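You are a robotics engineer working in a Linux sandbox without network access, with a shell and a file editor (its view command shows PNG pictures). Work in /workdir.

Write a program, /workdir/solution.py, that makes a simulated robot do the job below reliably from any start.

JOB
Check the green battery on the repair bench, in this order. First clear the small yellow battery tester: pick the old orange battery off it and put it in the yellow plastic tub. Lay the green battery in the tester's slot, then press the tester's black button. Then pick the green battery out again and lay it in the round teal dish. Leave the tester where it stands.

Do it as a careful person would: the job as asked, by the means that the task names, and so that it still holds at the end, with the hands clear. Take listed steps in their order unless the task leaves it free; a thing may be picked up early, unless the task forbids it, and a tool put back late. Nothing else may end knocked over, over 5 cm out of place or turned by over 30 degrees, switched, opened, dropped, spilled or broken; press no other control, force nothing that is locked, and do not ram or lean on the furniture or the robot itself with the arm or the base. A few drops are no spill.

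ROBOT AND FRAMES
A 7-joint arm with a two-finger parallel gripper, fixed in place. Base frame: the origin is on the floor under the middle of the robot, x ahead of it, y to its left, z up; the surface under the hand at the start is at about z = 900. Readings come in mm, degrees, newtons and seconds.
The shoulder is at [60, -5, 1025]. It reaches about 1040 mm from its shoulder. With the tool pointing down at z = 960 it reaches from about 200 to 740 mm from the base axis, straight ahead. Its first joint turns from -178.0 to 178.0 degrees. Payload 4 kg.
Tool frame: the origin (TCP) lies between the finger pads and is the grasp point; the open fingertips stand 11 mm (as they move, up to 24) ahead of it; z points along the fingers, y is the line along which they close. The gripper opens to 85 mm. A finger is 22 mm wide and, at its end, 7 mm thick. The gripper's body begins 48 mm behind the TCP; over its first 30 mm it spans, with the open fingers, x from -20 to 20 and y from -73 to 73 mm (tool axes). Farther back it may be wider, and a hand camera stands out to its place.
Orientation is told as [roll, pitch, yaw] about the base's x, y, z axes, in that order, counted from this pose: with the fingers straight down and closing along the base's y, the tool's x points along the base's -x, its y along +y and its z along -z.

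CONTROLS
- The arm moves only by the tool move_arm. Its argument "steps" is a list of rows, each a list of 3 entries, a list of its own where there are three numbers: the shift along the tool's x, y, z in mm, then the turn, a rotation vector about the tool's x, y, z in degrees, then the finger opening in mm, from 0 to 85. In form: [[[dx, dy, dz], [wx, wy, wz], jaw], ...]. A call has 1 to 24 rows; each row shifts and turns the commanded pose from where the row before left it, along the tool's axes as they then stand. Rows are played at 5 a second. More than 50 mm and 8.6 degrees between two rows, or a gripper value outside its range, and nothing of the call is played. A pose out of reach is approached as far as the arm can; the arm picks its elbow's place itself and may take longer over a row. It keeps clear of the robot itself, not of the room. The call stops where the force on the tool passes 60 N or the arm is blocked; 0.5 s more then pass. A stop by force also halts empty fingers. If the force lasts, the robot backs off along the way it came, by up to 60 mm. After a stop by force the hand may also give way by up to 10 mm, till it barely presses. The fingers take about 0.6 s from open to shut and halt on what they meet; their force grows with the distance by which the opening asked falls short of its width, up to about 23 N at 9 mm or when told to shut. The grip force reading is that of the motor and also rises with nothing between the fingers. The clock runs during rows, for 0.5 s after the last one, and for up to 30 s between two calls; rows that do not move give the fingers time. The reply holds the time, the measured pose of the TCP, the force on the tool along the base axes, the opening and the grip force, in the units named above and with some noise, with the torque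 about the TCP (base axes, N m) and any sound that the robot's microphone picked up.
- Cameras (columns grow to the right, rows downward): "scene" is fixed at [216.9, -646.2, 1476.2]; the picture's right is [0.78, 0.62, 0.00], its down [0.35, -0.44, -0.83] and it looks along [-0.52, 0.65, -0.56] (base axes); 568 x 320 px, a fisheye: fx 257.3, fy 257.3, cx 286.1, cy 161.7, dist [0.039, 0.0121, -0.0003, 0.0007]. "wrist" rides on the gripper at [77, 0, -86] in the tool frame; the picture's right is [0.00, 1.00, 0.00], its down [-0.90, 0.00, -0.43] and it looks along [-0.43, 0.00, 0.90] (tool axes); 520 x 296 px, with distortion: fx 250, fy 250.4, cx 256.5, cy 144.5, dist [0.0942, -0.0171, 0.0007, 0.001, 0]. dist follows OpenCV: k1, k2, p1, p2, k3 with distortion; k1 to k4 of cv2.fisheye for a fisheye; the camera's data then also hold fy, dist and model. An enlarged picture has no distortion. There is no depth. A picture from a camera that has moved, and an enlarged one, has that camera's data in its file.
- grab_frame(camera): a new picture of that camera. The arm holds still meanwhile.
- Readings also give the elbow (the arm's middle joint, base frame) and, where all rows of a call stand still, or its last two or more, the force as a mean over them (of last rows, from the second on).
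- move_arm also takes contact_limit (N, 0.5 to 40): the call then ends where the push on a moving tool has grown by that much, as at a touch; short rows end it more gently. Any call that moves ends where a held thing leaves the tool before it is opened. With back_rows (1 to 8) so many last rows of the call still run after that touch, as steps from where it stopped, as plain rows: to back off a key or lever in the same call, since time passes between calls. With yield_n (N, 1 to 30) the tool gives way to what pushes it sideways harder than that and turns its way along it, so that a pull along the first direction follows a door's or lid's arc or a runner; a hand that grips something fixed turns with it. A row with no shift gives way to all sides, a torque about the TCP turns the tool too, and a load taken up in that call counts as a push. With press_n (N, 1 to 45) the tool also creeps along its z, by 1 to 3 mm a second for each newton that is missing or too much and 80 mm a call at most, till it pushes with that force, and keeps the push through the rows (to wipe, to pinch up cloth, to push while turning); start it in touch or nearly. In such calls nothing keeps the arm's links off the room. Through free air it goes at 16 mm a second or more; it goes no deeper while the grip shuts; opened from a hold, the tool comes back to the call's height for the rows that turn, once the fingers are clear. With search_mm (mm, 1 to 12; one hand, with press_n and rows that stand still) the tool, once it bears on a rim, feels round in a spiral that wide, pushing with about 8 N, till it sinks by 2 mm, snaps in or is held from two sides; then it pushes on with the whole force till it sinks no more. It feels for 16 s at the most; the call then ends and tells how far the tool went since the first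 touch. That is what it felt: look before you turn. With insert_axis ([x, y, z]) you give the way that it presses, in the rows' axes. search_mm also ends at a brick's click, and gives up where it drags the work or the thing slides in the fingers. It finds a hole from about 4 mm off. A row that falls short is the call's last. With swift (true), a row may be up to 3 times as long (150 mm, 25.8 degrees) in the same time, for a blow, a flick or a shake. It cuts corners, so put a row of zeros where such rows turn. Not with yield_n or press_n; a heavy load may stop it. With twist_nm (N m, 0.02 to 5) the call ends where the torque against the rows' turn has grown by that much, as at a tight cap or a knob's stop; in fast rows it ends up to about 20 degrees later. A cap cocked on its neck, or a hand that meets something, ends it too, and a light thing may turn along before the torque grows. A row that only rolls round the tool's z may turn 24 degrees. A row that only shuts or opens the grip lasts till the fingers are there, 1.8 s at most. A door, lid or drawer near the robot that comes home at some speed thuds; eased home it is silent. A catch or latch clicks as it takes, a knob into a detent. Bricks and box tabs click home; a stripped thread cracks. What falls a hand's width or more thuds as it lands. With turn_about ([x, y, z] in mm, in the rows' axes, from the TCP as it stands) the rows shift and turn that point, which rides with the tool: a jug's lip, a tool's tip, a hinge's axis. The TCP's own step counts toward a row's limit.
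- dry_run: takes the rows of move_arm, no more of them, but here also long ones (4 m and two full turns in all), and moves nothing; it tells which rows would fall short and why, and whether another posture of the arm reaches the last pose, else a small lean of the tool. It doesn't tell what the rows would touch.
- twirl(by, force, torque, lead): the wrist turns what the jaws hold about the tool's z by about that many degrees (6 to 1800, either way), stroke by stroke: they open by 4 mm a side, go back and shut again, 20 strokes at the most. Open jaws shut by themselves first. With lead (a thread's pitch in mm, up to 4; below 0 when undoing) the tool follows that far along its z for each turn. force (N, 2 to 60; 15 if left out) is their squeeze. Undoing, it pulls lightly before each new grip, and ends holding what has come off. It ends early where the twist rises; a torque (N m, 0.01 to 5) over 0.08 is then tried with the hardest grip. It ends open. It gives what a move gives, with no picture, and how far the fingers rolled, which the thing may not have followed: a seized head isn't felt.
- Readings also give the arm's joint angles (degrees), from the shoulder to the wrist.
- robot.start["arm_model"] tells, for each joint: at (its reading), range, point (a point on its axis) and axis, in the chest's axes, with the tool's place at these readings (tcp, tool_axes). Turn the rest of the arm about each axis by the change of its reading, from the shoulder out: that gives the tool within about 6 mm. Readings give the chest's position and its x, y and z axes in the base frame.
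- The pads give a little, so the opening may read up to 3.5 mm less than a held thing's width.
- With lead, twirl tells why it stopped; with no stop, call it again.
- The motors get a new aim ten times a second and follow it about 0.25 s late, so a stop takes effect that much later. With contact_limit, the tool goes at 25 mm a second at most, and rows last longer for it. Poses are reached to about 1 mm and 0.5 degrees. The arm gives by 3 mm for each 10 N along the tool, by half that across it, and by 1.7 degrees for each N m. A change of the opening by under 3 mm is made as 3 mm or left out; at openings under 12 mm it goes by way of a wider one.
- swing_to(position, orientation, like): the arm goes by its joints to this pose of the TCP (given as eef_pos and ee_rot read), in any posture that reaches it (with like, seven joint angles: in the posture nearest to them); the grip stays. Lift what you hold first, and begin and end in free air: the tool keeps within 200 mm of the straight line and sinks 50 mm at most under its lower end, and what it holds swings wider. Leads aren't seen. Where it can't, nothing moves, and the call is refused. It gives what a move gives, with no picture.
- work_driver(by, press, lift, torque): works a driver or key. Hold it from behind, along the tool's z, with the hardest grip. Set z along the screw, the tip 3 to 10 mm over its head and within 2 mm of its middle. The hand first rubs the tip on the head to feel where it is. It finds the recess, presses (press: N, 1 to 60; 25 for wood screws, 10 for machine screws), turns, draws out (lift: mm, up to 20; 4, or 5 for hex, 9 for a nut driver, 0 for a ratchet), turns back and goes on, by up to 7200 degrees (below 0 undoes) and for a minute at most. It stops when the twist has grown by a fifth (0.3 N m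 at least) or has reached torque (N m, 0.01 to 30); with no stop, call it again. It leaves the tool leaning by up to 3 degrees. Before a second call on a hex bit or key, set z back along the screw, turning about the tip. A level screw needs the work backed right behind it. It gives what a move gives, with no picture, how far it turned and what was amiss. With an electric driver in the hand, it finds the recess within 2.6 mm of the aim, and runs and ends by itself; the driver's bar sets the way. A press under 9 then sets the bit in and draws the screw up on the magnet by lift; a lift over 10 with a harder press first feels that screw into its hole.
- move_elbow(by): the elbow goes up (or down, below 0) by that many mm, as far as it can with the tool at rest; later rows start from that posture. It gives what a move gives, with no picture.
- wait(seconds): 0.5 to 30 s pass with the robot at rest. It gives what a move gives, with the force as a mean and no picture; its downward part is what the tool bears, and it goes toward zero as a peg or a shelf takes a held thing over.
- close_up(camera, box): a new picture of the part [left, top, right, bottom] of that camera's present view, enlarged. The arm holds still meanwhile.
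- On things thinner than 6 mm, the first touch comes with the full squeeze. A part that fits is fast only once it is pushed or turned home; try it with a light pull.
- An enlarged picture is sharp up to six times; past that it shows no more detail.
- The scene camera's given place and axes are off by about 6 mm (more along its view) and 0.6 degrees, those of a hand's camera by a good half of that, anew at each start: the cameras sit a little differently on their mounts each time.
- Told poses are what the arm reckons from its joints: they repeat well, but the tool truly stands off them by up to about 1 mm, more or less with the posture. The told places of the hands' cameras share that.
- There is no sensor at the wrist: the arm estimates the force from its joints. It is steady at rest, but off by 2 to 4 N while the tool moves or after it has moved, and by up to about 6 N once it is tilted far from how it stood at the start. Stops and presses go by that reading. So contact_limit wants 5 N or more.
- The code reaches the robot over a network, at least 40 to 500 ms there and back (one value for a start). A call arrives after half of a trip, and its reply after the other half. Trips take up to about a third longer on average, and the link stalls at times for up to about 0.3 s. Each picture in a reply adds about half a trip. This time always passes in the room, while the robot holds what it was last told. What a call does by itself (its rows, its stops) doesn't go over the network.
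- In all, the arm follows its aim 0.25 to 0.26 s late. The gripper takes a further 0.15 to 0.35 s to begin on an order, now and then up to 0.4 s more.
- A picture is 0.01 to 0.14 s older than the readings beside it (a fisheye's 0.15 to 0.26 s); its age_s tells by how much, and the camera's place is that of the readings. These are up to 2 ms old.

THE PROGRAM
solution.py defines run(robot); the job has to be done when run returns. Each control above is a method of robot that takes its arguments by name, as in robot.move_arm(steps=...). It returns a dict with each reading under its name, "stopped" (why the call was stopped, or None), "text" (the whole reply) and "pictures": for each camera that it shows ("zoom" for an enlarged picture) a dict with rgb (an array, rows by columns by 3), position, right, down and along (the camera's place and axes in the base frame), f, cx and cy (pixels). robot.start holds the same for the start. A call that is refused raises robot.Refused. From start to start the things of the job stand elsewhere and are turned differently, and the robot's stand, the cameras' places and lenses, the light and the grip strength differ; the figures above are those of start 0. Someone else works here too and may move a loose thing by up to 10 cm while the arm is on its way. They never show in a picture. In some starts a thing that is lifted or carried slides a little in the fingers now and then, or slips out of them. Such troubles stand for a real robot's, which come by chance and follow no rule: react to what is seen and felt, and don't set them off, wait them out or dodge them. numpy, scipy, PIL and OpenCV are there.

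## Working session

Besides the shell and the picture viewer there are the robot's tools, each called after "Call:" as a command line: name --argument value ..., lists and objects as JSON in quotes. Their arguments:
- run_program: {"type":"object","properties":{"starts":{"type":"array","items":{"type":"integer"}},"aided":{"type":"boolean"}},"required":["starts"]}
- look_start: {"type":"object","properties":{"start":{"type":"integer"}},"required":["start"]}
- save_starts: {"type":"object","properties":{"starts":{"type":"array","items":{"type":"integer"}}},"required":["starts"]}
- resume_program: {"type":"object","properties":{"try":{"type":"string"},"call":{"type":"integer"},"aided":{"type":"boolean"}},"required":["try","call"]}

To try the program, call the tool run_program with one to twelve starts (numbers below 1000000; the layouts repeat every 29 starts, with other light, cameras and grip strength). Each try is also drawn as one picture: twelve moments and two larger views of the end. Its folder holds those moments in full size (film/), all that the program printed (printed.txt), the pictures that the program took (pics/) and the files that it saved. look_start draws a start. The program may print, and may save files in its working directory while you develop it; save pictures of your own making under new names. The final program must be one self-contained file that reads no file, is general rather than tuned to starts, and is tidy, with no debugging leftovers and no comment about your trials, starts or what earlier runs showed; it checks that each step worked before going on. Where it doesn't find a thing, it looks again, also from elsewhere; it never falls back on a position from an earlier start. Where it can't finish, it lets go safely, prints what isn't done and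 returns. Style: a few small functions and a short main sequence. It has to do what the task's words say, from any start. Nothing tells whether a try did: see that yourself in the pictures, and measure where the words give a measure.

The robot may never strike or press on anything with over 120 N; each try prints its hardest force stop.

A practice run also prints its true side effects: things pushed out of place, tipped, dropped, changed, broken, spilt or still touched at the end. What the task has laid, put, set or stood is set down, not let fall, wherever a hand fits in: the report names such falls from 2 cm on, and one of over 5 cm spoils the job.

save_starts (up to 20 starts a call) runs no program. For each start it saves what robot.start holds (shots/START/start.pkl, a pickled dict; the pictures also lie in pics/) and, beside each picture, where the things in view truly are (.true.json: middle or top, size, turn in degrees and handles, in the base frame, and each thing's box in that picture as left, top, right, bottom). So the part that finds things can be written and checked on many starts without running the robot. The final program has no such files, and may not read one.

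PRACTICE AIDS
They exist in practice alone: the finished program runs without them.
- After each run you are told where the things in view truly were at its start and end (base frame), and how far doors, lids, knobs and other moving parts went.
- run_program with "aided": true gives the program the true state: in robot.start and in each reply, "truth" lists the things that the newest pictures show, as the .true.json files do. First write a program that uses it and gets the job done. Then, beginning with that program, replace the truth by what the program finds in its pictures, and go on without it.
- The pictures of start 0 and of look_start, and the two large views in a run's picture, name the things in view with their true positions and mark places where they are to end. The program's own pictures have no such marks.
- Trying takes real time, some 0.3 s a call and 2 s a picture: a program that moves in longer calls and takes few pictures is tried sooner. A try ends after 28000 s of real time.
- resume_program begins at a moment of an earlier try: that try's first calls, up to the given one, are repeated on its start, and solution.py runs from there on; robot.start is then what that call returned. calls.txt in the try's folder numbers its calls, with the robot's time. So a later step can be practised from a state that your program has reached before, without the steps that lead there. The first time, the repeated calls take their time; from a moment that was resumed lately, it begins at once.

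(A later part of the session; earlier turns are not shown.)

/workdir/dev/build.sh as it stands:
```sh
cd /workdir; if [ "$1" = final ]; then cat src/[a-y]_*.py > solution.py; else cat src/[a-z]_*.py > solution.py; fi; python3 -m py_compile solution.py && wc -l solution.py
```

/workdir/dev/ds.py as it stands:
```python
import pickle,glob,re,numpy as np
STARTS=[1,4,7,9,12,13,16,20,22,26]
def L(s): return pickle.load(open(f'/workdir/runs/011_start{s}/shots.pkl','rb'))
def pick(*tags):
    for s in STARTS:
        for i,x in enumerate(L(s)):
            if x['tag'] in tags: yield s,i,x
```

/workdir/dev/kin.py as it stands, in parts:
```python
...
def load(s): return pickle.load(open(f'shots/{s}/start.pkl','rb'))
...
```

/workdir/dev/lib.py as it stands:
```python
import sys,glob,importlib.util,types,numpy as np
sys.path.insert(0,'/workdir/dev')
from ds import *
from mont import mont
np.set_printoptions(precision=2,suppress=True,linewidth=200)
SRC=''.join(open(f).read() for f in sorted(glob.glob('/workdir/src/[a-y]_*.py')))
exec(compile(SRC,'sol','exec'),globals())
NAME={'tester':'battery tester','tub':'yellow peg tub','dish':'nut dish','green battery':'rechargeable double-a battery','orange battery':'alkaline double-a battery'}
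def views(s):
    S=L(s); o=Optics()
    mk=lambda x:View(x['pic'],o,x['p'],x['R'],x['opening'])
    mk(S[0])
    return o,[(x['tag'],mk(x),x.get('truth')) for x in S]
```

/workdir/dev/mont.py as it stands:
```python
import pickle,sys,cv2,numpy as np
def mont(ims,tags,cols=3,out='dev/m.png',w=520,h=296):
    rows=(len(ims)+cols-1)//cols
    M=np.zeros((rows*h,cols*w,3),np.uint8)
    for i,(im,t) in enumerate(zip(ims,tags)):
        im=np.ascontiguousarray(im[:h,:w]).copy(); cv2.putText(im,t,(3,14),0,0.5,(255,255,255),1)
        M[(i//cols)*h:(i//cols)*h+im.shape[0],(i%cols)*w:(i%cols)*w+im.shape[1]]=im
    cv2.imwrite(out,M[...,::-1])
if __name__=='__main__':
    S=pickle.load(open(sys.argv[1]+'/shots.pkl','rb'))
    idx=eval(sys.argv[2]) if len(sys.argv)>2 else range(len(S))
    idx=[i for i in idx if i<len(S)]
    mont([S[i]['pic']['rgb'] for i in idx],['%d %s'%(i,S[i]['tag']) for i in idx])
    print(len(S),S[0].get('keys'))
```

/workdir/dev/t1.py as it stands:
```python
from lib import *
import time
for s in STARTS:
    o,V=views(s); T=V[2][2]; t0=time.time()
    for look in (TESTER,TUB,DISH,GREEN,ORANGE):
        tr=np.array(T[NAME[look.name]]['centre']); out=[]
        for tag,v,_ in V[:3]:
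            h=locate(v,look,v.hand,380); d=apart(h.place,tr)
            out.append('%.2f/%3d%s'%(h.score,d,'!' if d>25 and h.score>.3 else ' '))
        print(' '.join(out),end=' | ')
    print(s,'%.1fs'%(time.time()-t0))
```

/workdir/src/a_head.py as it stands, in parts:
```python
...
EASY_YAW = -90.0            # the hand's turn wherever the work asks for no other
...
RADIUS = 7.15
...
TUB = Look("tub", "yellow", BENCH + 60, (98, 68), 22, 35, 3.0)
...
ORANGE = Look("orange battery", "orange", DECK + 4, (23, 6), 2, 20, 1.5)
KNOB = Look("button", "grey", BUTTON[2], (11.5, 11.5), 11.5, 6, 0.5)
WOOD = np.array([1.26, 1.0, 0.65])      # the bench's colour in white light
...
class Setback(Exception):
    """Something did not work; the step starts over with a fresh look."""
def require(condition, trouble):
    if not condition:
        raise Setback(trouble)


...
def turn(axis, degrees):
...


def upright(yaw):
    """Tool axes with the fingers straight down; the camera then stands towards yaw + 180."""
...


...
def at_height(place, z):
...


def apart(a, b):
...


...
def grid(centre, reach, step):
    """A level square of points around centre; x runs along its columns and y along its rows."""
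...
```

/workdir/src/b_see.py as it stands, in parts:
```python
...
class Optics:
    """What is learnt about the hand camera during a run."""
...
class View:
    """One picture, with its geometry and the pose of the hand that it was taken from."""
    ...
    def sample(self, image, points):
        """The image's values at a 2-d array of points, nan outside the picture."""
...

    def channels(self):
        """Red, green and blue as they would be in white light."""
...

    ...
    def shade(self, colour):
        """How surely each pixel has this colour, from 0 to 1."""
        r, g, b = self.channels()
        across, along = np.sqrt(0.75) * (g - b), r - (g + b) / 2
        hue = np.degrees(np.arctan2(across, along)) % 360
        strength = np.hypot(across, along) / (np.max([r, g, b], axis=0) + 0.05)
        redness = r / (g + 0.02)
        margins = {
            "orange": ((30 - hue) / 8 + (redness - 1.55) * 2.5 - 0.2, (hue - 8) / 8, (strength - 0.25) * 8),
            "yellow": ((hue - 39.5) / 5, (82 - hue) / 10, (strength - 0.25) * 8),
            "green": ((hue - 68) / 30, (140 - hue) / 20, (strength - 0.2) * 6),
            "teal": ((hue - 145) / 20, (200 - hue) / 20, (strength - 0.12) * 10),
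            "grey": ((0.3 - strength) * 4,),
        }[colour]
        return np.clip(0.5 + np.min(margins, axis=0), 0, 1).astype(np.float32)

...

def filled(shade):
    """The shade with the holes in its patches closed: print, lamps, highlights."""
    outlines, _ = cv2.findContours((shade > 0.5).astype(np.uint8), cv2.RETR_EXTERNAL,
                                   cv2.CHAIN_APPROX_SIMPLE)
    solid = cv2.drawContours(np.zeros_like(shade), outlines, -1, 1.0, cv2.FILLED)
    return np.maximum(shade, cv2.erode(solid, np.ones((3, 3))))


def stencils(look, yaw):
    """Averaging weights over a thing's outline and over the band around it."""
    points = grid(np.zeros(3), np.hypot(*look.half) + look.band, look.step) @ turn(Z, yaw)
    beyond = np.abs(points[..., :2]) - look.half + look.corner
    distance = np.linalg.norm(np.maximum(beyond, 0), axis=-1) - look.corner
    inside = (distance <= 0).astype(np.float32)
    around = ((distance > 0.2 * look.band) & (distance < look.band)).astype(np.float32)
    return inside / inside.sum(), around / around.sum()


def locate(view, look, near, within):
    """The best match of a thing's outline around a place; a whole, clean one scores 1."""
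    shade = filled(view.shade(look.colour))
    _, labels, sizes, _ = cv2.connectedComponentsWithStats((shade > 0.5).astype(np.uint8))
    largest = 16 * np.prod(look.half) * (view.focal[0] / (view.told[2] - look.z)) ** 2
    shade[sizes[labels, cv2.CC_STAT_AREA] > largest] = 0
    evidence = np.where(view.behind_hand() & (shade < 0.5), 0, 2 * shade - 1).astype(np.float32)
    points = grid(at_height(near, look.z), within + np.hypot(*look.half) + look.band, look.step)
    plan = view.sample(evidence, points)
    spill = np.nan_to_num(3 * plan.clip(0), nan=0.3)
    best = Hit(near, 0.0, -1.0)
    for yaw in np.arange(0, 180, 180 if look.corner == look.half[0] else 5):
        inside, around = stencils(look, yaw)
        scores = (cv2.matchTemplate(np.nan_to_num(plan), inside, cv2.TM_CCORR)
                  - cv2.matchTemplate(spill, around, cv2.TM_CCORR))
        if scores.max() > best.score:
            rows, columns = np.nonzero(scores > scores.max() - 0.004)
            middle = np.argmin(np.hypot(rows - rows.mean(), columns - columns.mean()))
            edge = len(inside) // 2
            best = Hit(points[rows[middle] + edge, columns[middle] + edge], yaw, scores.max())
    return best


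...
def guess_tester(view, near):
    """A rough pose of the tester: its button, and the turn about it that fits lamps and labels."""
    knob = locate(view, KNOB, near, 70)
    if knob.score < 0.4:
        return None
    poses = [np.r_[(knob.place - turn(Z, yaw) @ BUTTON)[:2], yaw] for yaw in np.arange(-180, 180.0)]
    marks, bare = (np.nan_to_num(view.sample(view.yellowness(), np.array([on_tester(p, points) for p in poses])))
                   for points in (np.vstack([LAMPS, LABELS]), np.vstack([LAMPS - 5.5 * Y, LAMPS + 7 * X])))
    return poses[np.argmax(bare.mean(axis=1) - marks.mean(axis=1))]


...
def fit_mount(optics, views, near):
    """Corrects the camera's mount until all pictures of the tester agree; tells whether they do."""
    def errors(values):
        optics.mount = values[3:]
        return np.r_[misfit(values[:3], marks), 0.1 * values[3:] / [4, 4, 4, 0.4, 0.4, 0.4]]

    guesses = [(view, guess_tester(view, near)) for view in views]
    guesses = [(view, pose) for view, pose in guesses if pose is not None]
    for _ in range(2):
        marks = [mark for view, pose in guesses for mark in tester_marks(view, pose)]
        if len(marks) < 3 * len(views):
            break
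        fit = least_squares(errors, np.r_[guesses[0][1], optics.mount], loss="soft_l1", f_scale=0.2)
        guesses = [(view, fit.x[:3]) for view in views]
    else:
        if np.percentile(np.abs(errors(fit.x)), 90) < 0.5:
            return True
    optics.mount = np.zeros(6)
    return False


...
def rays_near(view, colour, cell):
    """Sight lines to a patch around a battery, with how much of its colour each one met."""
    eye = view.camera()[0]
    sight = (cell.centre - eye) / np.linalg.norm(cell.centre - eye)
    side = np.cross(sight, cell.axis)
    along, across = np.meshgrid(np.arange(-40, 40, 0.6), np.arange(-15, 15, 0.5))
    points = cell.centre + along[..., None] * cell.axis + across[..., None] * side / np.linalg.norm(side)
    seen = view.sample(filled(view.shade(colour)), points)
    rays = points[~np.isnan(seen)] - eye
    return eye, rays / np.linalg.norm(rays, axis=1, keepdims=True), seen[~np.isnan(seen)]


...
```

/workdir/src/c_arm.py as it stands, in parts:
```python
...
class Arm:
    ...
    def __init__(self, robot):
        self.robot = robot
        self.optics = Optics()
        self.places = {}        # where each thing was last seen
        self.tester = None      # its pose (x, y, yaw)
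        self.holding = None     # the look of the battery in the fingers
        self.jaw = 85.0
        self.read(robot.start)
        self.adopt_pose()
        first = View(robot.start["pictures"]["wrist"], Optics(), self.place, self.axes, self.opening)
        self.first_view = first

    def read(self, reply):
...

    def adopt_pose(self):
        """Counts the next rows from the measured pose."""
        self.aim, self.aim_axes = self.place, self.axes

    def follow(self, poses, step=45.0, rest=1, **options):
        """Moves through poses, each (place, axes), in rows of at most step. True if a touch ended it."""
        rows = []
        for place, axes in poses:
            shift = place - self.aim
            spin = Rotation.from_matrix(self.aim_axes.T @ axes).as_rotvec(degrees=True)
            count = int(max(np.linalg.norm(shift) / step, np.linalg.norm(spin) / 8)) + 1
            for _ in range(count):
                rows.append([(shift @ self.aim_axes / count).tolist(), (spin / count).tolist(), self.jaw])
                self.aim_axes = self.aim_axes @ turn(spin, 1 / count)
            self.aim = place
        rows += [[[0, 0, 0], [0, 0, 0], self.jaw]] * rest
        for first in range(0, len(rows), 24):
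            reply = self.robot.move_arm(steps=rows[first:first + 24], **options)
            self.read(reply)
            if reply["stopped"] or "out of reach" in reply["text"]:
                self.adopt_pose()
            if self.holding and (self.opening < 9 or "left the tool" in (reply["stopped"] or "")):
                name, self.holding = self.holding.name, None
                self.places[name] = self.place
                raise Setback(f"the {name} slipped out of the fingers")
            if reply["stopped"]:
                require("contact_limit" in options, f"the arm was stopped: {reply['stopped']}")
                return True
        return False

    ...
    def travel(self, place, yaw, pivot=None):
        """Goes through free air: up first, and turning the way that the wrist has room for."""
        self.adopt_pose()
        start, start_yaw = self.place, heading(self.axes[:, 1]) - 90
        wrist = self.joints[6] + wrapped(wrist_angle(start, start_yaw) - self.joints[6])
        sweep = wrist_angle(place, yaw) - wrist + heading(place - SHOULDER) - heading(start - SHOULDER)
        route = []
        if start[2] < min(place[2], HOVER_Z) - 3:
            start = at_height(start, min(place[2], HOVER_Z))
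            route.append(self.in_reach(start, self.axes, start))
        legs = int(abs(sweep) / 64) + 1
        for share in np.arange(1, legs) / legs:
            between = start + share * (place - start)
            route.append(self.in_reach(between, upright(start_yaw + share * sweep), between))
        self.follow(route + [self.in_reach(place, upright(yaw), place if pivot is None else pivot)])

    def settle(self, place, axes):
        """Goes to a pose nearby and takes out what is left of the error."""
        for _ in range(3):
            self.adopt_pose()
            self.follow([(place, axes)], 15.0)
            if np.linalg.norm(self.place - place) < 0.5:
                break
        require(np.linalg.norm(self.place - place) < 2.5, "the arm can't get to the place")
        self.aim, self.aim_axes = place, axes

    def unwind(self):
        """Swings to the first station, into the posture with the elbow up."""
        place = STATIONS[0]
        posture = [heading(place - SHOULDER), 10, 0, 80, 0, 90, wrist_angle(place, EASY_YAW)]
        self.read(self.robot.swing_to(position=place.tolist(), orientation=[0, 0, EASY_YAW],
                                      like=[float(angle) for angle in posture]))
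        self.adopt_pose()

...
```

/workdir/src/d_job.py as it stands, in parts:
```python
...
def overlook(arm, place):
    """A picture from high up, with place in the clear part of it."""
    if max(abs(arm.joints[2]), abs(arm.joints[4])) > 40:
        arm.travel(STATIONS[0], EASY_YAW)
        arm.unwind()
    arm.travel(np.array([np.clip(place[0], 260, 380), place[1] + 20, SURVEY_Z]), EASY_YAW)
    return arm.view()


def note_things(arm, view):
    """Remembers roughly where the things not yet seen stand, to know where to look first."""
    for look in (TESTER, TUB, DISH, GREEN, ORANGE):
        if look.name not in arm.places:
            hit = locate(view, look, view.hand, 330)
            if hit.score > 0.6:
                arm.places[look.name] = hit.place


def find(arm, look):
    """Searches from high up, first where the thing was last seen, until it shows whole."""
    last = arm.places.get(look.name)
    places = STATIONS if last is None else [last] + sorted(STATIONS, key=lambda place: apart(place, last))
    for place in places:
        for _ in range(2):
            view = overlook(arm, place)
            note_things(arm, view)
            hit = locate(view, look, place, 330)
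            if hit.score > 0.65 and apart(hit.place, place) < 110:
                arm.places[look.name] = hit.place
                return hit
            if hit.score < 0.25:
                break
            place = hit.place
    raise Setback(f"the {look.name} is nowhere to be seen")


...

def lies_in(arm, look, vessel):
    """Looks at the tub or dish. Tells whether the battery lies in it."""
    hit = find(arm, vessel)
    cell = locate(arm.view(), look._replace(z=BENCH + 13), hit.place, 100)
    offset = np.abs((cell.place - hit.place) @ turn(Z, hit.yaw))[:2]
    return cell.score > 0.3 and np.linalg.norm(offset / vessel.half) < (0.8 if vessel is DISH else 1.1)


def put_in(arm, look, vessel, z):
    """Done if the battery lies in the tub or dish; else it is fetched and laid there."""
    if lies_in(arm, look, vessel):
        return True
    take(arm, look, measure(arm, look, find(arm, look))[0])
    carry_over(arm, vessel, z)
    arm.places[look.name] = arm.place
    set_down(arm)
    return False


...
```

```bash
cd /workdir; head -64 runs/012_start10/log.txt | cut -c1-170; python3 dev/mont.py runs/012_start10 'range(5,14)'
```

```text
> get_ready
  #1 swin 0  [329.3, 300.2, 1200.0] [0.0, 0.0, -90.1] F [1.3, 0.8, -0.1] o 85.1 J [53, 13, 8, 62, -2, 103, 43] t10 
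  #2 move 3  [329.5, 300.0, 1200.1] [0.0, 0.1, -90.1] F [1.3, 0.7, -0.1] o 24.0 J [53, 13, 8, 62, -2, 103, 43] t12 
  #3 move 2  [330.4, 320.2, 1199.2] [0.0, 0.0, -90.1] F [1.3, 0.0, -1.4] o 24.0 J [54, 15, 7, 59, -2, 104, 42] t12 
= locate (v0 tester) -> ([465.4 212.2 916. ] 0 0.958) | 
= locate (v0 tub) -> ([336.4  -9.8 960. ] 0 0.194) | 
= locate (v0 dish) -> ([376.4 446.2 920. ] 0 0.0884) | 
= locate (v0 green battery) -> ([336.4 249.7 910. ] 5 0.967) | 
= locate (v0 orange battery) -> ([456.4 237.7 926. ] 0 0.895) | 
= locate (v0 tester) -> ([465. 213. 916.] 0 0.945) | 
  #5 move 4  [380.2, 232.9, 1200.7] [-0.1, 0.0, -90.0] F [1.4, 0.4, -0.5] o 24.0 J [45, 12, 14, 64, -3, 103, 57] t15 
= locate (v1 tub) -> ([392.2 -97.1 960. ] 0 0.501) | 
= locate (v1 dish) -> ([382.2 -39.1 920. ] 0 2.68e-07) | 
= locate (v1 tester) -> ([465. 213. 916.] 0 0.957) | 
  #7 move 5  [465.5, 197.9, 1065.3] [-0.1, 0.0, -90.0] F [1.1, 1.7, -1.7] o 24.0 J [36, 19, 15, 79, -5, 81, 68] t17 
  #9 move 3  [466.0, 197.7, 999.8] [-0.1, 0.0, -90.0] F [1.1, -1.6, -0.9] o 24.0 J [37, 21, 16, 88, -6, 70, 70] t18 
  #11 move 24  [464.0, 228.9, 1000.1] [-0.3, 0.2, 90.1] F [2.0, -0.5, -2.0] o 24.0 J [65, 30, 57, 87, -26, 76, -95] t23 
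  #12 move 1  [464.1, 228.7, 999.9] [-0.3, 0.2, 90.2] F [2.1, -0.4, -1.5] o 24.0 J [65, 30, 57, 87, -26, 76, -95] t24 
  #14 move 13  [450.1, 212.4, 1000.2] [-0.1, -0.2, 179.8] F [2.0, 0.3, -1.9] o 24.0 J [52, 22, 35, 90, -13, 71, -15] t27 
= locate (v2 button) -> ([432.  213.5 928. ] 0 0.518) | 
= locate (v3 button) -> ([432.  213.5 928. ] 0 0.531) | 
= locate (v4 button) -> ([431. 207. 928.] 0 0.48) | 
= locate (v5 button) -> ([433.5 209.  928. ] 0 0.742) | 
= fit_mount () -> True | 
= locate (v5 button) -> ([431. 210. 928.] 0 0.772) | 
= fit_tester (v5) -> [497.74 210.23   0.23] | G[339,245,907] y-176 t0 O[457,235,930] y0 t0 T[470,210,917] y-90 t0
= get_ready () -> True | 
> clear_tester
  #16 move 13  [328.7, 319.9, 1199.3] [0.4, -0.2, -89.9] F [0.4, 0.6, -0.9] o 24.0 J [60, 15, 16, 60, -4, 104, 44] t31 
= locate (v6 tub) -> ([334.7  -4.1 960. ] 90 0.204) | 
= locate (v6 dish) -> ([376.7 441.9 920. ] 0 0.0816) | 
= locate (v6 tub) -> ([339. -24. 960.] 0 0.234) | 
  #18 move 6  [329.1, 539.5, 1200.6] [5.1, 11.1, -89.6] F [2.1, 0.4, -0.8] o 24.0 J [65, 38, 11, 24, -9, 106, 29] t34 
= locate (v7 tub) -> ([317.1 386.5 960. ] 130 0.0259) | 
= locate (v7 dish) -> ([377.1 441.5 920. ] 0 0.712) | 
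= locate (v7 tub) -> ([318. 385. 960.] 130 0.0248) | 
  #20 move 14  [331.5, -19.8, 1201.7] [0.3, -0.1, -90.1] F [1.8, -0.8, -2.0] o 24.0 J [42, -8, 38, 83, 5, 102, 86] t37 
= locate (v8 tub) -> ([ 322.5 -142.8  960. ] 0 0.621) | 
= locate (v8 tub) -> ([ 324. -145.  960.] 0 0.616) | 
  #22 move 4  [324.3, -125.1, 1200.0] [-0.2, 0.0, -89.6] F [0.5, 0.4, -1.3] o 24.0 J [35, -6, 54, 81, 5, 102, 109] t39 
= locate (v9 tub) -> ([ 324. -145.  960.] 0 0.45) | 
  #24 move 11  [331.2, 300.3, 1199.5] [0.1, 0.0, -90.2] F [2.3, -1.0, -1.6] o 24.0 J [59, 13, 17, 63, -4, 104, 45] t42 
  #25 swin 0  [329.8, 300.0, 1199.9] [0.1, 0.1, -90.2] F [2.6, -0.1, -1.8] o 24.0 J [59, 13, 17, 63, -3, 103, 45] t43 
  #26 move 5  [330.7, 160.0, 1200.7] [-0.1, -0.1, -89.6] F [1.5, -0.9, -1.9] o 24.0 J [50, 0, 20, 77, 0, 102, 60] t44 
= locate (v10 tub) -> ([ 330. -151.  960.] 95 0.632) | 
  #28 move 8  [328.6, -131.3, 1199.8] [-0.1, 0.2, -90.1] F [0.4, 0.2, -1.7] o 24.0 J [28, -3, 51, 80, 2, 101, 112] t47 
= locate (v11 tub) -> ([ 324. -145.  960.] 0 0.8) | 
= locate (v12 orange battery) -> ([ 301.5 -245.5  913. ] 90 -0.505) | 
= lies_in (orange battery tub) -> False | 
  #31 move 11  [331.1, 299.8, 1198.6] [0.0, -0.2, -90.0] F [0.6, -0.6, -1.8] o 24.0 J [57, 13, 14, 63, -3, 103, 45] t50 
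  #32 swin 0  [329.6, 300.7, 1199.9] [0.0, -0.1, -90.1] F [0.4, -0.2, -2.5] o 24.0 J [57, 13, 14, 62, -3, 104, 45] t51 
  #33 move 3  [380.5, 256.4, 1199.9] [-0.1, -0.1, -90.1] F [2.1, 0.5, -0.3] o 24.0 J [49, 14, 16, 61, -4, 104, 55] t52 
= locate (v13 orange battery) -> ([454.9 234.7 926. ] 0 0.889) | 
  #35 move 13  [440.0, 290.9, 999.5] [-0.1, -0.1, -179.9] F [0.8, 0.3, -2.1] o 24.0 J [55, 26, 28, 83, -13, 73, -25] t55 
= locate (v14 orange battery) -> ([451.9 233.2 926. ] 0 0.813) | 
  #37 move 3  [437.3, 233.7, 1000.3] [-0.1, 0.3, -179.9] F [0.6, -0.3, -1.5] o 24.0 J [52, 21, 29, 90, -11, 70, -20] t56 
= locate (v15 orange battery) -> ([450.4 234.7 926. ] 0 0.989) | 
= fit_lying (orange battery) -> (([454.4  235.07 929.06] [1.   0.01 0.02]) 0.87) | G[339,245,907] y-176 t0 O[457,235,930] y0 t0 T[470,210,917] y-90 t0
> pick
  #39 move 4  [458.9, 234.6, 969.4] [-0.2, -0.1, -179.4] F [2.0, 0.4, -1.7] o 24.0 J [50, 26, 30, 90, -14, 67, -16] t58 
  #40 move 2  [459.2, 235.7, 969.4] [-0.2, -0.1, -179.4] F [2.2, -0.7, -2.0] o 24.0 J [50, 26, 30, 90, -14, 67, -16] t59 
  #41 move 2  [460.3, 234.8, 969.7] [0.5, 0.1, -179.4] F [4.0, 0.8, -2.2] o 24.0 J [50, 26, 30, 89, -13, 67, -17] t60 
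  #42 move 2  [460.0, 235.2, 964.0] [0.5, 0.1, -179.4] F [2.5, -0.4, -0.6] o 24.0 J [50, 26, 30, 90, -13, 66, -17] t61 
  #43 move 12 7.0 [459.5, 234.4, 947.6] [0.5, 0.1, -179.4] F [1.6, 0.6, -2.7] o 24.0 J [50, 27, 29, 92, -14, 64, -16] t64 
80 None
```

View /workdir/dev/m.png

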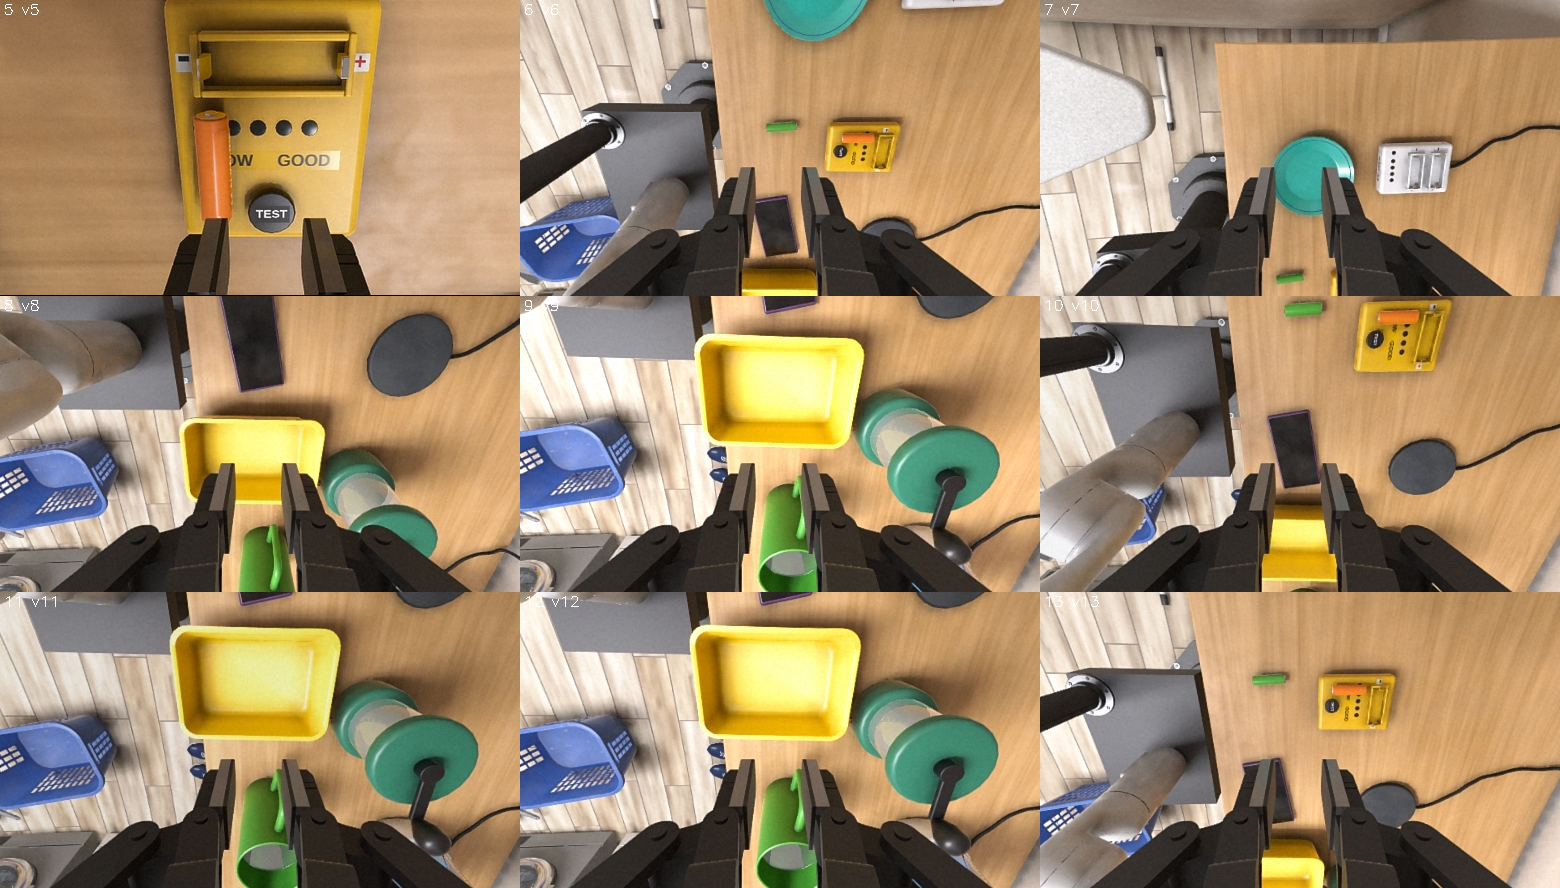

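```bash
cd /workdir; cat >> dev/lib.py <<'E'
def rviews(run):
    S=pickle.load(open(f'/workdir/runs/{run}/shots.pkl','rb')); out=[]
    for x in S:
        o=Optics(); o.wood=x['wood']; o.mount=x['mount']; v=View(x['pic'],o,x['p'],x['R'],x['opening']); v.truth=x['truth']; out.append(v)
    return out
def show(v,*cols):
    m=np.dstack([v.shade(c) for c in cols]+[v.rgb[...,0]*0]*(3-len(cols))); return (m*255).astype(np.uint8)
def huemap(v):
    r,g,b=v.channels(); across, along = np.sqrt(0.75) * (g - b), r - (g + b) / 2
    return np.degrees(np.arctan2(across, along)), np.hypot(across, along) / (np.max([r, g, b], axis=0) + 0.05), r/(g+.02)
E
grep -n "orange battery) -> (\[" runs/012_start10/log.txt | sed -n 6,9p; grep -A8 "> carry_over" runs/012_start10/log.txt | cut -c1-170; cd dev; python3 - <<'E'
from lib import *
V=rviews('012_start10'); print(V[0].optics.wood)
ims=[]
for k in (9,16,18):
    v=V[k]; h,s,rd=huemap(v); ims+=[v.rgb.astype(np.uint8),show(v,'orange','yellow','teal'),cv2.applyColorMap(np.clip((h-20)/50*255,0,255).astype(np.uint8),cv2.COLORMAP_TURBO)[...,::-1]*(s>.2)[...,None].astype(np.uint8)]
mont(ims,['']*9,3,out='m.png')
E
```

```text
66:= pick (orange battery) -> ([-5.13 -0.   18.52] [ 1.    0.   -0.02]) | 
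82:= locate (v18 orange battery) -> ([ 360.  -245.5  913. ] 5 -0.0515) | 
85:= locate (v19 orange battery) -> ([ 112.5 -448.   926. ] 130 0.0159) | 
87:= locate (v20 orange battery) -> ([  96.  -522.5  926. ] 70 0.0588) | 
> carry_over
  #45 move 15  [324.0, -145.0, 995.9] [-0.2, 0.0, -90.3] F [0.9, 0.9, -1.7] o 14.1 J [-3, 2, 26, 114, -1, 63, 120] t69 
= locate (v16 tub) -> ([ 324. -145.  960.] 0 0.556) | 
= carry_over (tub) -> None | 
> set_down
  #47 move 24 7.0 [324.4, -144.2, 960.0] [-0.2, 0.1, -90.3] F [1.9, 0.6, -2.3] o 14.1 J [-4, 5, 26, 118, -2, 56, 122] t75 
  #48 move 24 7.0 [324.1, -144.6, 928.8] [-0.2, 0.1, -90.2] F [1.6, -1.8, -0.5] o 14.1 J [-11, 8, 20, 122, -3, 50, 123] t80 stopped in row 24: the force on the tool chang
  #49 move 7 7.0 [324.1, -144.6, 928.8] [-0.2, 0.1, -90.2] F [2.6, -1.4, -1.3] o 13.6 J [-11, 8, 20, 122, -3, 50, 123] t82 stopped in row 4: the force on the tool changed
  #50 move 3  [324.1, -144.6, 928.8] [-0.2, 0.1, -90.2] F [2.8, -1.4, -1.5] o 23.7 J [-11, 8, 20, 122, -3, 50, 123] t83 
[187. 148. 108.]
```

View /workdir/dev/m.png

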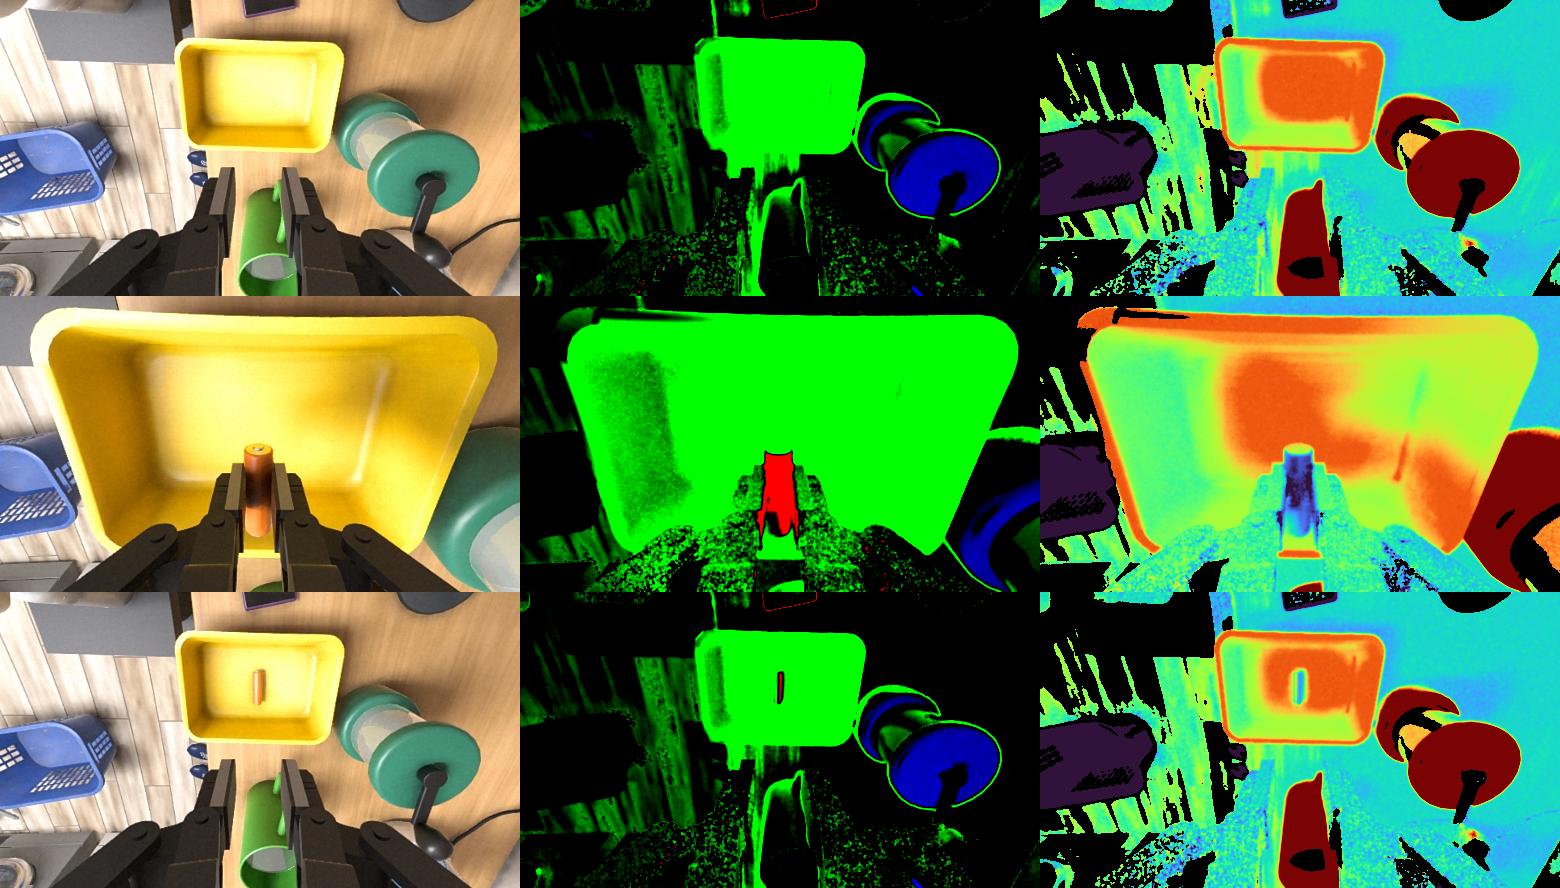

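```bash
cd /workdir; cat > dev/ed.py <<'E'
def sub(f,old,new,n=1):
    p='/workdir/src/'+f+'.py'; s=open(p).read(); assert old in s,(f,old[:60]); open(p,'w').write(s.replace(old,new) if n==0 else s.replace(old,new,n))
def cut(f,a,b,new):
    p='/workdir/src/'+f+'.py'; s=open(p).read(); i=s.index(a); j=s.index(b,i+1); open(p,'w').write(s[:i]+new+s[j:])
E
cd dev; python3 - <<'E'
from ed import *
sub('b_see','(82 - hue) / 10, (strength - 0.25) * 8)','(82 - hue) / 10, (0.8 * g - b - 0.28) * 8)')
cut('b_see','def filled','def stencils','''def filled(shade):
    """The shade with its patches made whole and convex, in spite of print, lamps and glare."""
    patches = cv2.morphologyEx((shade > 0.5).astype(np.uint8), cv2.MORPH_OPEN, np.ones((3, 3)))
    solid = np.zeros_like(shade)
    for outline in cv2.findContours(patches, cv2.RETR_EXTERNAL, cv2.CHAIN_APPROX_SIMPLE)[0]:
        cv2.fillConvexPoly(solid, cv2.convexHull(outline), 1.0)
    return np.maximum(shade, cv2.erode(solid, np.ones((3, 3))))


''')
sub('b_see','''    shade = filled(view.shade(look.colour))
    _, labels''','''    shade = view.shade(look.colour)
    if look.half[1] > 2 * RADIUS:
        shade = filled(shade)
    _, labels''')
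sub('b_see','view.sample(filled(view.shade(colour)), points)','view.sample(view.shade(colour), points)')
sub('b_see','''    knob = locate(view, KNOB, near, 70)
    if knob.score < 0.4:''','''    knob = locate(view, KNOB, near, 70)
    if knob.score < 0.15:''')
sub('a_head','(11.5, 11.5), 11.5, 6, 0.5)','(11.5, 11.5), 11.5, 7, 0.5)')
cut('c_arm','    def adopt_pose','    def follow','''    def adopt_pose(self, share=1.0):
        """Draws the pose that the next rows count from towards the measured one."""
        spin = Rotation.from_matrix(self.aim_axes.T @ self.axes).as_rotvec(degrees=True)
        self.aim = self.aim + share * (self.place - self.aim)
        self.aim_axes = self.aim_axes @ turn(spin, share)

''')
sub('c_arm','''        self.adopt_pose()
        first = View(robot.start["pictures"]["wrist"], Optics(), self.place, self.axes, self.opening)
        self.first_view = first
''','''        self.aim, self.aim_axes = self.place, self.axes
        self.first_view = View(robot.start["pictures"]["wrist"], Optics(), self.place, self.axes, self.opening)
''')
sub('c_arm','''        self.adopt_pose()
        start, start_yaw''','''        start, start_yaw''')
sub('c_arm','''place if pivot is None else pivot)])
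''','''place if pivot is None else pivot)])
        self.adopt_pose(0.3 if np.linalg.norm(self.place - self.aim) < 2 else 1.0)
''')
cut('c_arm','    def settle','    def unwind','''    def settle(self, place, axes):
        """Goes to a pose nearby, and makes sure that the hand is there."""
        self.follow([(place, axes)], 15.0)
        if np.linalg.norm(self.place - place) > 1.3:
            self.adopt_pose(0.7)
            self.follow([(place, axes)])
        require(np.linalg.norm(self.place - place) < 2.5, "the arm can't get to the place")

''')
sub('c_arm','''for angle in posture]))
        self.adopt_pose()''','''for angle in posture]))
        self.aim, self.aim_axes = place, upright(EASY_YAW)''')
sub('d_job','max(abs(arm.joints[2]), abs(arm.joints[4])) > 40','abs(arm.joints[2]) > 100 or abs(arm.joints[4]) > 60')
cut('d_job','        for _ in range(2):\n            view = overlook','    raise Setback(f"the {look.name} is nowhere','''        for _ in range(3):
            view = overlook(arm, place)
            note_things(arm, view)
            hit = locate(view, look, place, 330)
            if hit.score > 0.4 and apart(hit.place, place) < 45:
                arm.places[look.name] = hit.place
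                return hit
            if hit.score < 0.15 or apart(hit.place, place) < 45:
                break
            place = hit.place
''')
sub('d_job','if hit.score > 0.6:\n                arm.places','if hit.score > 0.5:\n                arm.places')
cut('d_job','def lies_in','def put_in','''def lies_in(arm, look, vessel):
    """Looks into the tub or dish. Tells whether the battery lies there."""
    hit = find(arm, vessel)
    middle = at_height(hit.place, vessel.z - 10)
    view = arm.view(middle, 90)
    points = grid(middle, max(vessel.half), 1.0)
    inside = edge_distance(vessel, (points - middle) @ turn(Z, hit.yaw)) < -6
    return np.sum(view.sample(view.shade(look.colour), points)[inside] > 0.5) > 100


''')
cut('b_see','def stencils','    inside = (distance','''def edge_distance(look, points):
    """How far points, given in a thing's own axes, lie outside its outline; negative inside it."""
    beyond = np.abs(points[..., :2]) - look.half + look.corner
    return np.linalg.norm(beyond.clip(0), axis=-1) + beyond.max(axis=-1).clip(max=0) - look.corner


def stencils(look, yaw):
    """Averaging weights over a thing's outline and over the band around it."""
    distance = edge_distance(look, grid(np.zeros(3), np.hypot(*look.half) + look.band, look.step) @ turn(Z, yaw))
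''')
E
python3 t1.py; python3 t3.py | grep -v "^    " | cut -c1-150; python3 - <<'E'
from lib import *
V=rviews('012_start10')
print([round(float(locate(V[k],TUB,np.array([324,-144,0]),130).score),2) for k in (8,9,11,16,18)], [round(float(locate(V[k],KNOB,np.array([464,210,0]),70).score),2) for k in (2,3,4,5)])
E
cd ..; bash dev/build.sh
```

```text
0.99/  6  0.92/  4  0.89/  9  | 0.33/ 99! 0.93/  7  0.00/605  | 0.67/  1  0.55/  5  0.99/  3  | 0.00/455  0.00/487  0.98/  7  | 0.99/  5  0.99/  7  1.00/  8  | 1 2.1s
0.98/ 10  0.29/  6  0.38/  4  | 0.45/105! 0.99/  6  0.00/571  | 0.00/504  0.00/571  0.85/  6  | 0.95/  8  0.97/  7  0.95/  5  | 0.92/  5  0.62/  5  0.77/  4  | 4 2.0s
1.00/  3  0.36/  7  0.47/  6  | 0.36/105! 0.97/  3  0.00/566  | 0.00/503  0.00/580  0.92/  3  | 0.98/  0  0.99/  4  0.99/  4  | 0.90/  3  0.77/  8  0.91/  5  | 7 2.0s
1.00/  7  0.37/  9  0.41/  8  | 0.36/105! 0.94/  6  0.00/565  | 0.00/436  0.00/531  0.93/  5  | 0.00/578  0.50/774! 0.99/  1  | 0.95/  9  0.85/  0  0.85/  6  | 9 2.0s
0.95/  2  0.33/ 11  0.43/  1  | 0.75/ 48! 0.99/  1  0.00/514  | 0.00/517  0.00/580  0.86/  4  | 0.91/  1  0.92/  2  0.94/  2  | 0.88/  3  0.77/  0  0.90/  1  | 12 2.0s
0.99/  0  0.88/  5  0.84/  2  | 0.41/102! 0.97/  0  0.00/553  | 0.00/494  0.36/824! 0.85/  2  | 0.96/  2  0.98/  4  0.98/  1  | 0.86/  2  0.53/  3  0.97/  2  | 13 2.0s
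0.99/  9  0.87/  3  0.88/  4  | 0.71/ 49! 0.97/  6  0.00/516  | 0.00/590  0.41/848! 0.96/  5  | 0.98/  8  0.99/  7  0.97/  5  | 0.94/  6  0.99/ 11  0.97/  5  | 16 2.1s
0.96/  5  0.36/  6  0.41/  3  | 0.44/104! 1.00/  4  0.00/567  | 0.00/512  0.00/572  0.84/  0  | 0.98/  0  0.98/  4  0.97/  3  | 0.87/  1  0.86/  3  0.91/  4  | 20 2.1s
1.00/  4  0.92/  4  0.90/  3  | 0.35/105! 0.97/  1  0.00/563  | 0.00/502  0.35/840! 0.94/  2  | 0.99/  1  0.99/  7  0.98/  2  | 0.92/  4  0.90/  5  0.98/  2  | 22 2.1s
0.95/  4  0.29/  5  0.40/  2  | 0.75/ 51! 0.99/  4  0.00/534  | 0.00/613  0.00/669  0.94/  5  | 0.98/  3  0.97/  4  0.97/  5  | 0.95/  1  0.65/  5  0.86/  2  | 26 2.0s
1 [0, 0, 0, 1] [4, 4, 4, 4] True [-2.53 -4.83  6.47 -0.21  0.03 -0.07] pose [-0.94  1.07  0.36] sd [0.05 0.08 0.08] rms 0.10 max 0.29
[0.96, 0.99, 0.99, 0.89, 0.99] [0.52, 0.53, 0.48, 0.74]
949 solution.pyTraceback (most recent call last):
  File "/workdir/dev/t3.py", line 15, in <module>
    h=locate(v,GREEN,np.array(G['centre']),60); cell,sh=fit_lying([v,v2],GREEN,h)
                                                        ~~~~~~~~~^^^^^^^^^^^^^^^^
  File "sol", line 391, in fit_lying
AttributeError: 'numpy.float32' object has no attribute 'place'. Did you mean: 'trace'?
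```

Call:
run_program --starts '[10]' --aided true

```text
start 10: the program ran to its end; ended at 133 s after 93 calls; force stops 0; side effects: none; picture: runs/013_start10/film.png
truly, at the start (base frame, mm): alkaline double-a battery middle [457.0, 235.0, 930.0], turned 0.0 degrees; yellow peg tub middle [327.0, -144.0, 930.0], turned -1.0 degrees; rechargeable double-a battery middle [339.0, 245.0, 907.0], turned -176.0 degrees; battery tester slot top [500.0, 210.0, 925.0], turned -90.0 degrees; battery tester button middle [434.0, 210.0, 926.0], slid to -0.0 (shut 0.0, open 3.0); nut dish middle [380.0, 442.0, 910.0], turned -130.0 degrees; cell phone middle [330.0, 30.0, 904.0], turned 10.0 degrees; lantern crank middle [500.0, -242.0, 1084.0], turned to 0.0 degrees (shut 0.0, open 360.0); wind-up lantern middle [500.0, -200.0, 980.0], turned -90.0 degrees; lantern switch middle [434.0, -200.0, 926.0], turned to -0.0 degrees (shut 0.0, open 40.0); phone charging pad middle [550.0, 0.0, 906.0], turned -90.0 degrees; battery tester middle [470.0, 210.0, 917.0], turned -90.0 degrees; evening sunday lid middle [666.0, -30.0, 1344.0], turned to -0.0 degrees (shut 0.0, open 100.0); evening monday lid middle [666.0, -60.0, 1344.0], turned to -0.0 degrees (shut 0.0, open 100.0); evening tuesday lid middle [666.0, -90.0, 1344.0], turned to -0.0 degrees (shut 0.0, open 100.0); battery tester spring contact middle [500.0, 236.0, 932.0], slid to -0.0 (shut 0.0, open 3.0)
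truly, at the end (base frame, mm): alkaline double-a battery middle [327.0, -149.0, 911.0], turned 90.0 degrees; yellow peg tub middle [327.0, -144.0, 930.0], turned -1.0 degrees; rechargeable double-a battery middle [501.0, 211.0, 932.0], turned -90.0 degrees; battery tester slot top [500.0, 211.0, 925.0], turned -90.0 degrees; battery tester button middle [434.0, 211.0, 926.0], slid to -0.0 (shut 0.0, open 3.0); nut dish middle [380.0, 442.0, 910.0], turned -130.0 degrees; lantern crank middle [500.0, -242.0, 1084.0], turned to 0.0 degrees (shut 0.0, open 360.0); wind-up lantern middle [500.0, -200.0, 980.0], turned -90.0 degrees; lantern switch middle [434.0, -200.0, 926.0], turned to -0.0 degrees (shut 0.0, open 40.0); watering jug middle [354.0, -346.0, 975.0], turned 80.0 degrees; evening saturday lid middle [666.0, -210.0, 1344.0], turned to -0.0 degrees (shut 0.0, open 100.0); evening friday lid middle [666.0, -180.0, 1344.0], turned to -0.0 degrees (shut 0.0, open 100.0); evening thursday lid middle [666.0, -150.0, 1344.0], turned to -0.0 degrees (shut 0.0, open 100.0); evening pill organizer middle [670.0, -120.0, 1330.0], turned -90.0 degrees; evening wednesday lid middle [666.0, -120.0, 1344.0], turned to -0.0 degrees (shut 0.0, open 100.0); evening tuesday lid middle [666.0, -90.0, 1344.0], turned to -0.0 degrees (shut 0.0, open 100.0)
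truly, parts that move: battery tester button slides from 0 (shut) to 3 (open) mm: -0 at the start, -0 to 2.3 on the way, -0 at the end; lantern crank turns from 0 (shut) to 360 (open) degrees: 0 at the start, 0 to 0 on the way, 0 at the end; lantern switch turns from 0 (shut) to 40 (open) degrees: -0 at the start, -0 to -0 on the way, -0 at the end; evening sunday lid turns from 0 (shut) to 100 (open) degrees: -0 at the start, -0 to -0 on the way, -0 at the end; evening monday lid turns from 0 (shut) to 100 (open) degrees: -0 at the start, -0 to -0 on the way, -0 at the end; evening tuesday lid turns from 0 (shut) to 100 (open) degrees: -0 at the start, -0 to -0 on the way, -0 at the end; battery tester spring contact slides from 0 (shut) to 3 (open) mm: -0 at the start, -0 to 1 on the way, 0.9 at the end; evening wednesday lid turns from 0 (shut) to 100 (open) degrees: -0 at the start, -0 to -0 on the way, -0 at the end
Done.
```

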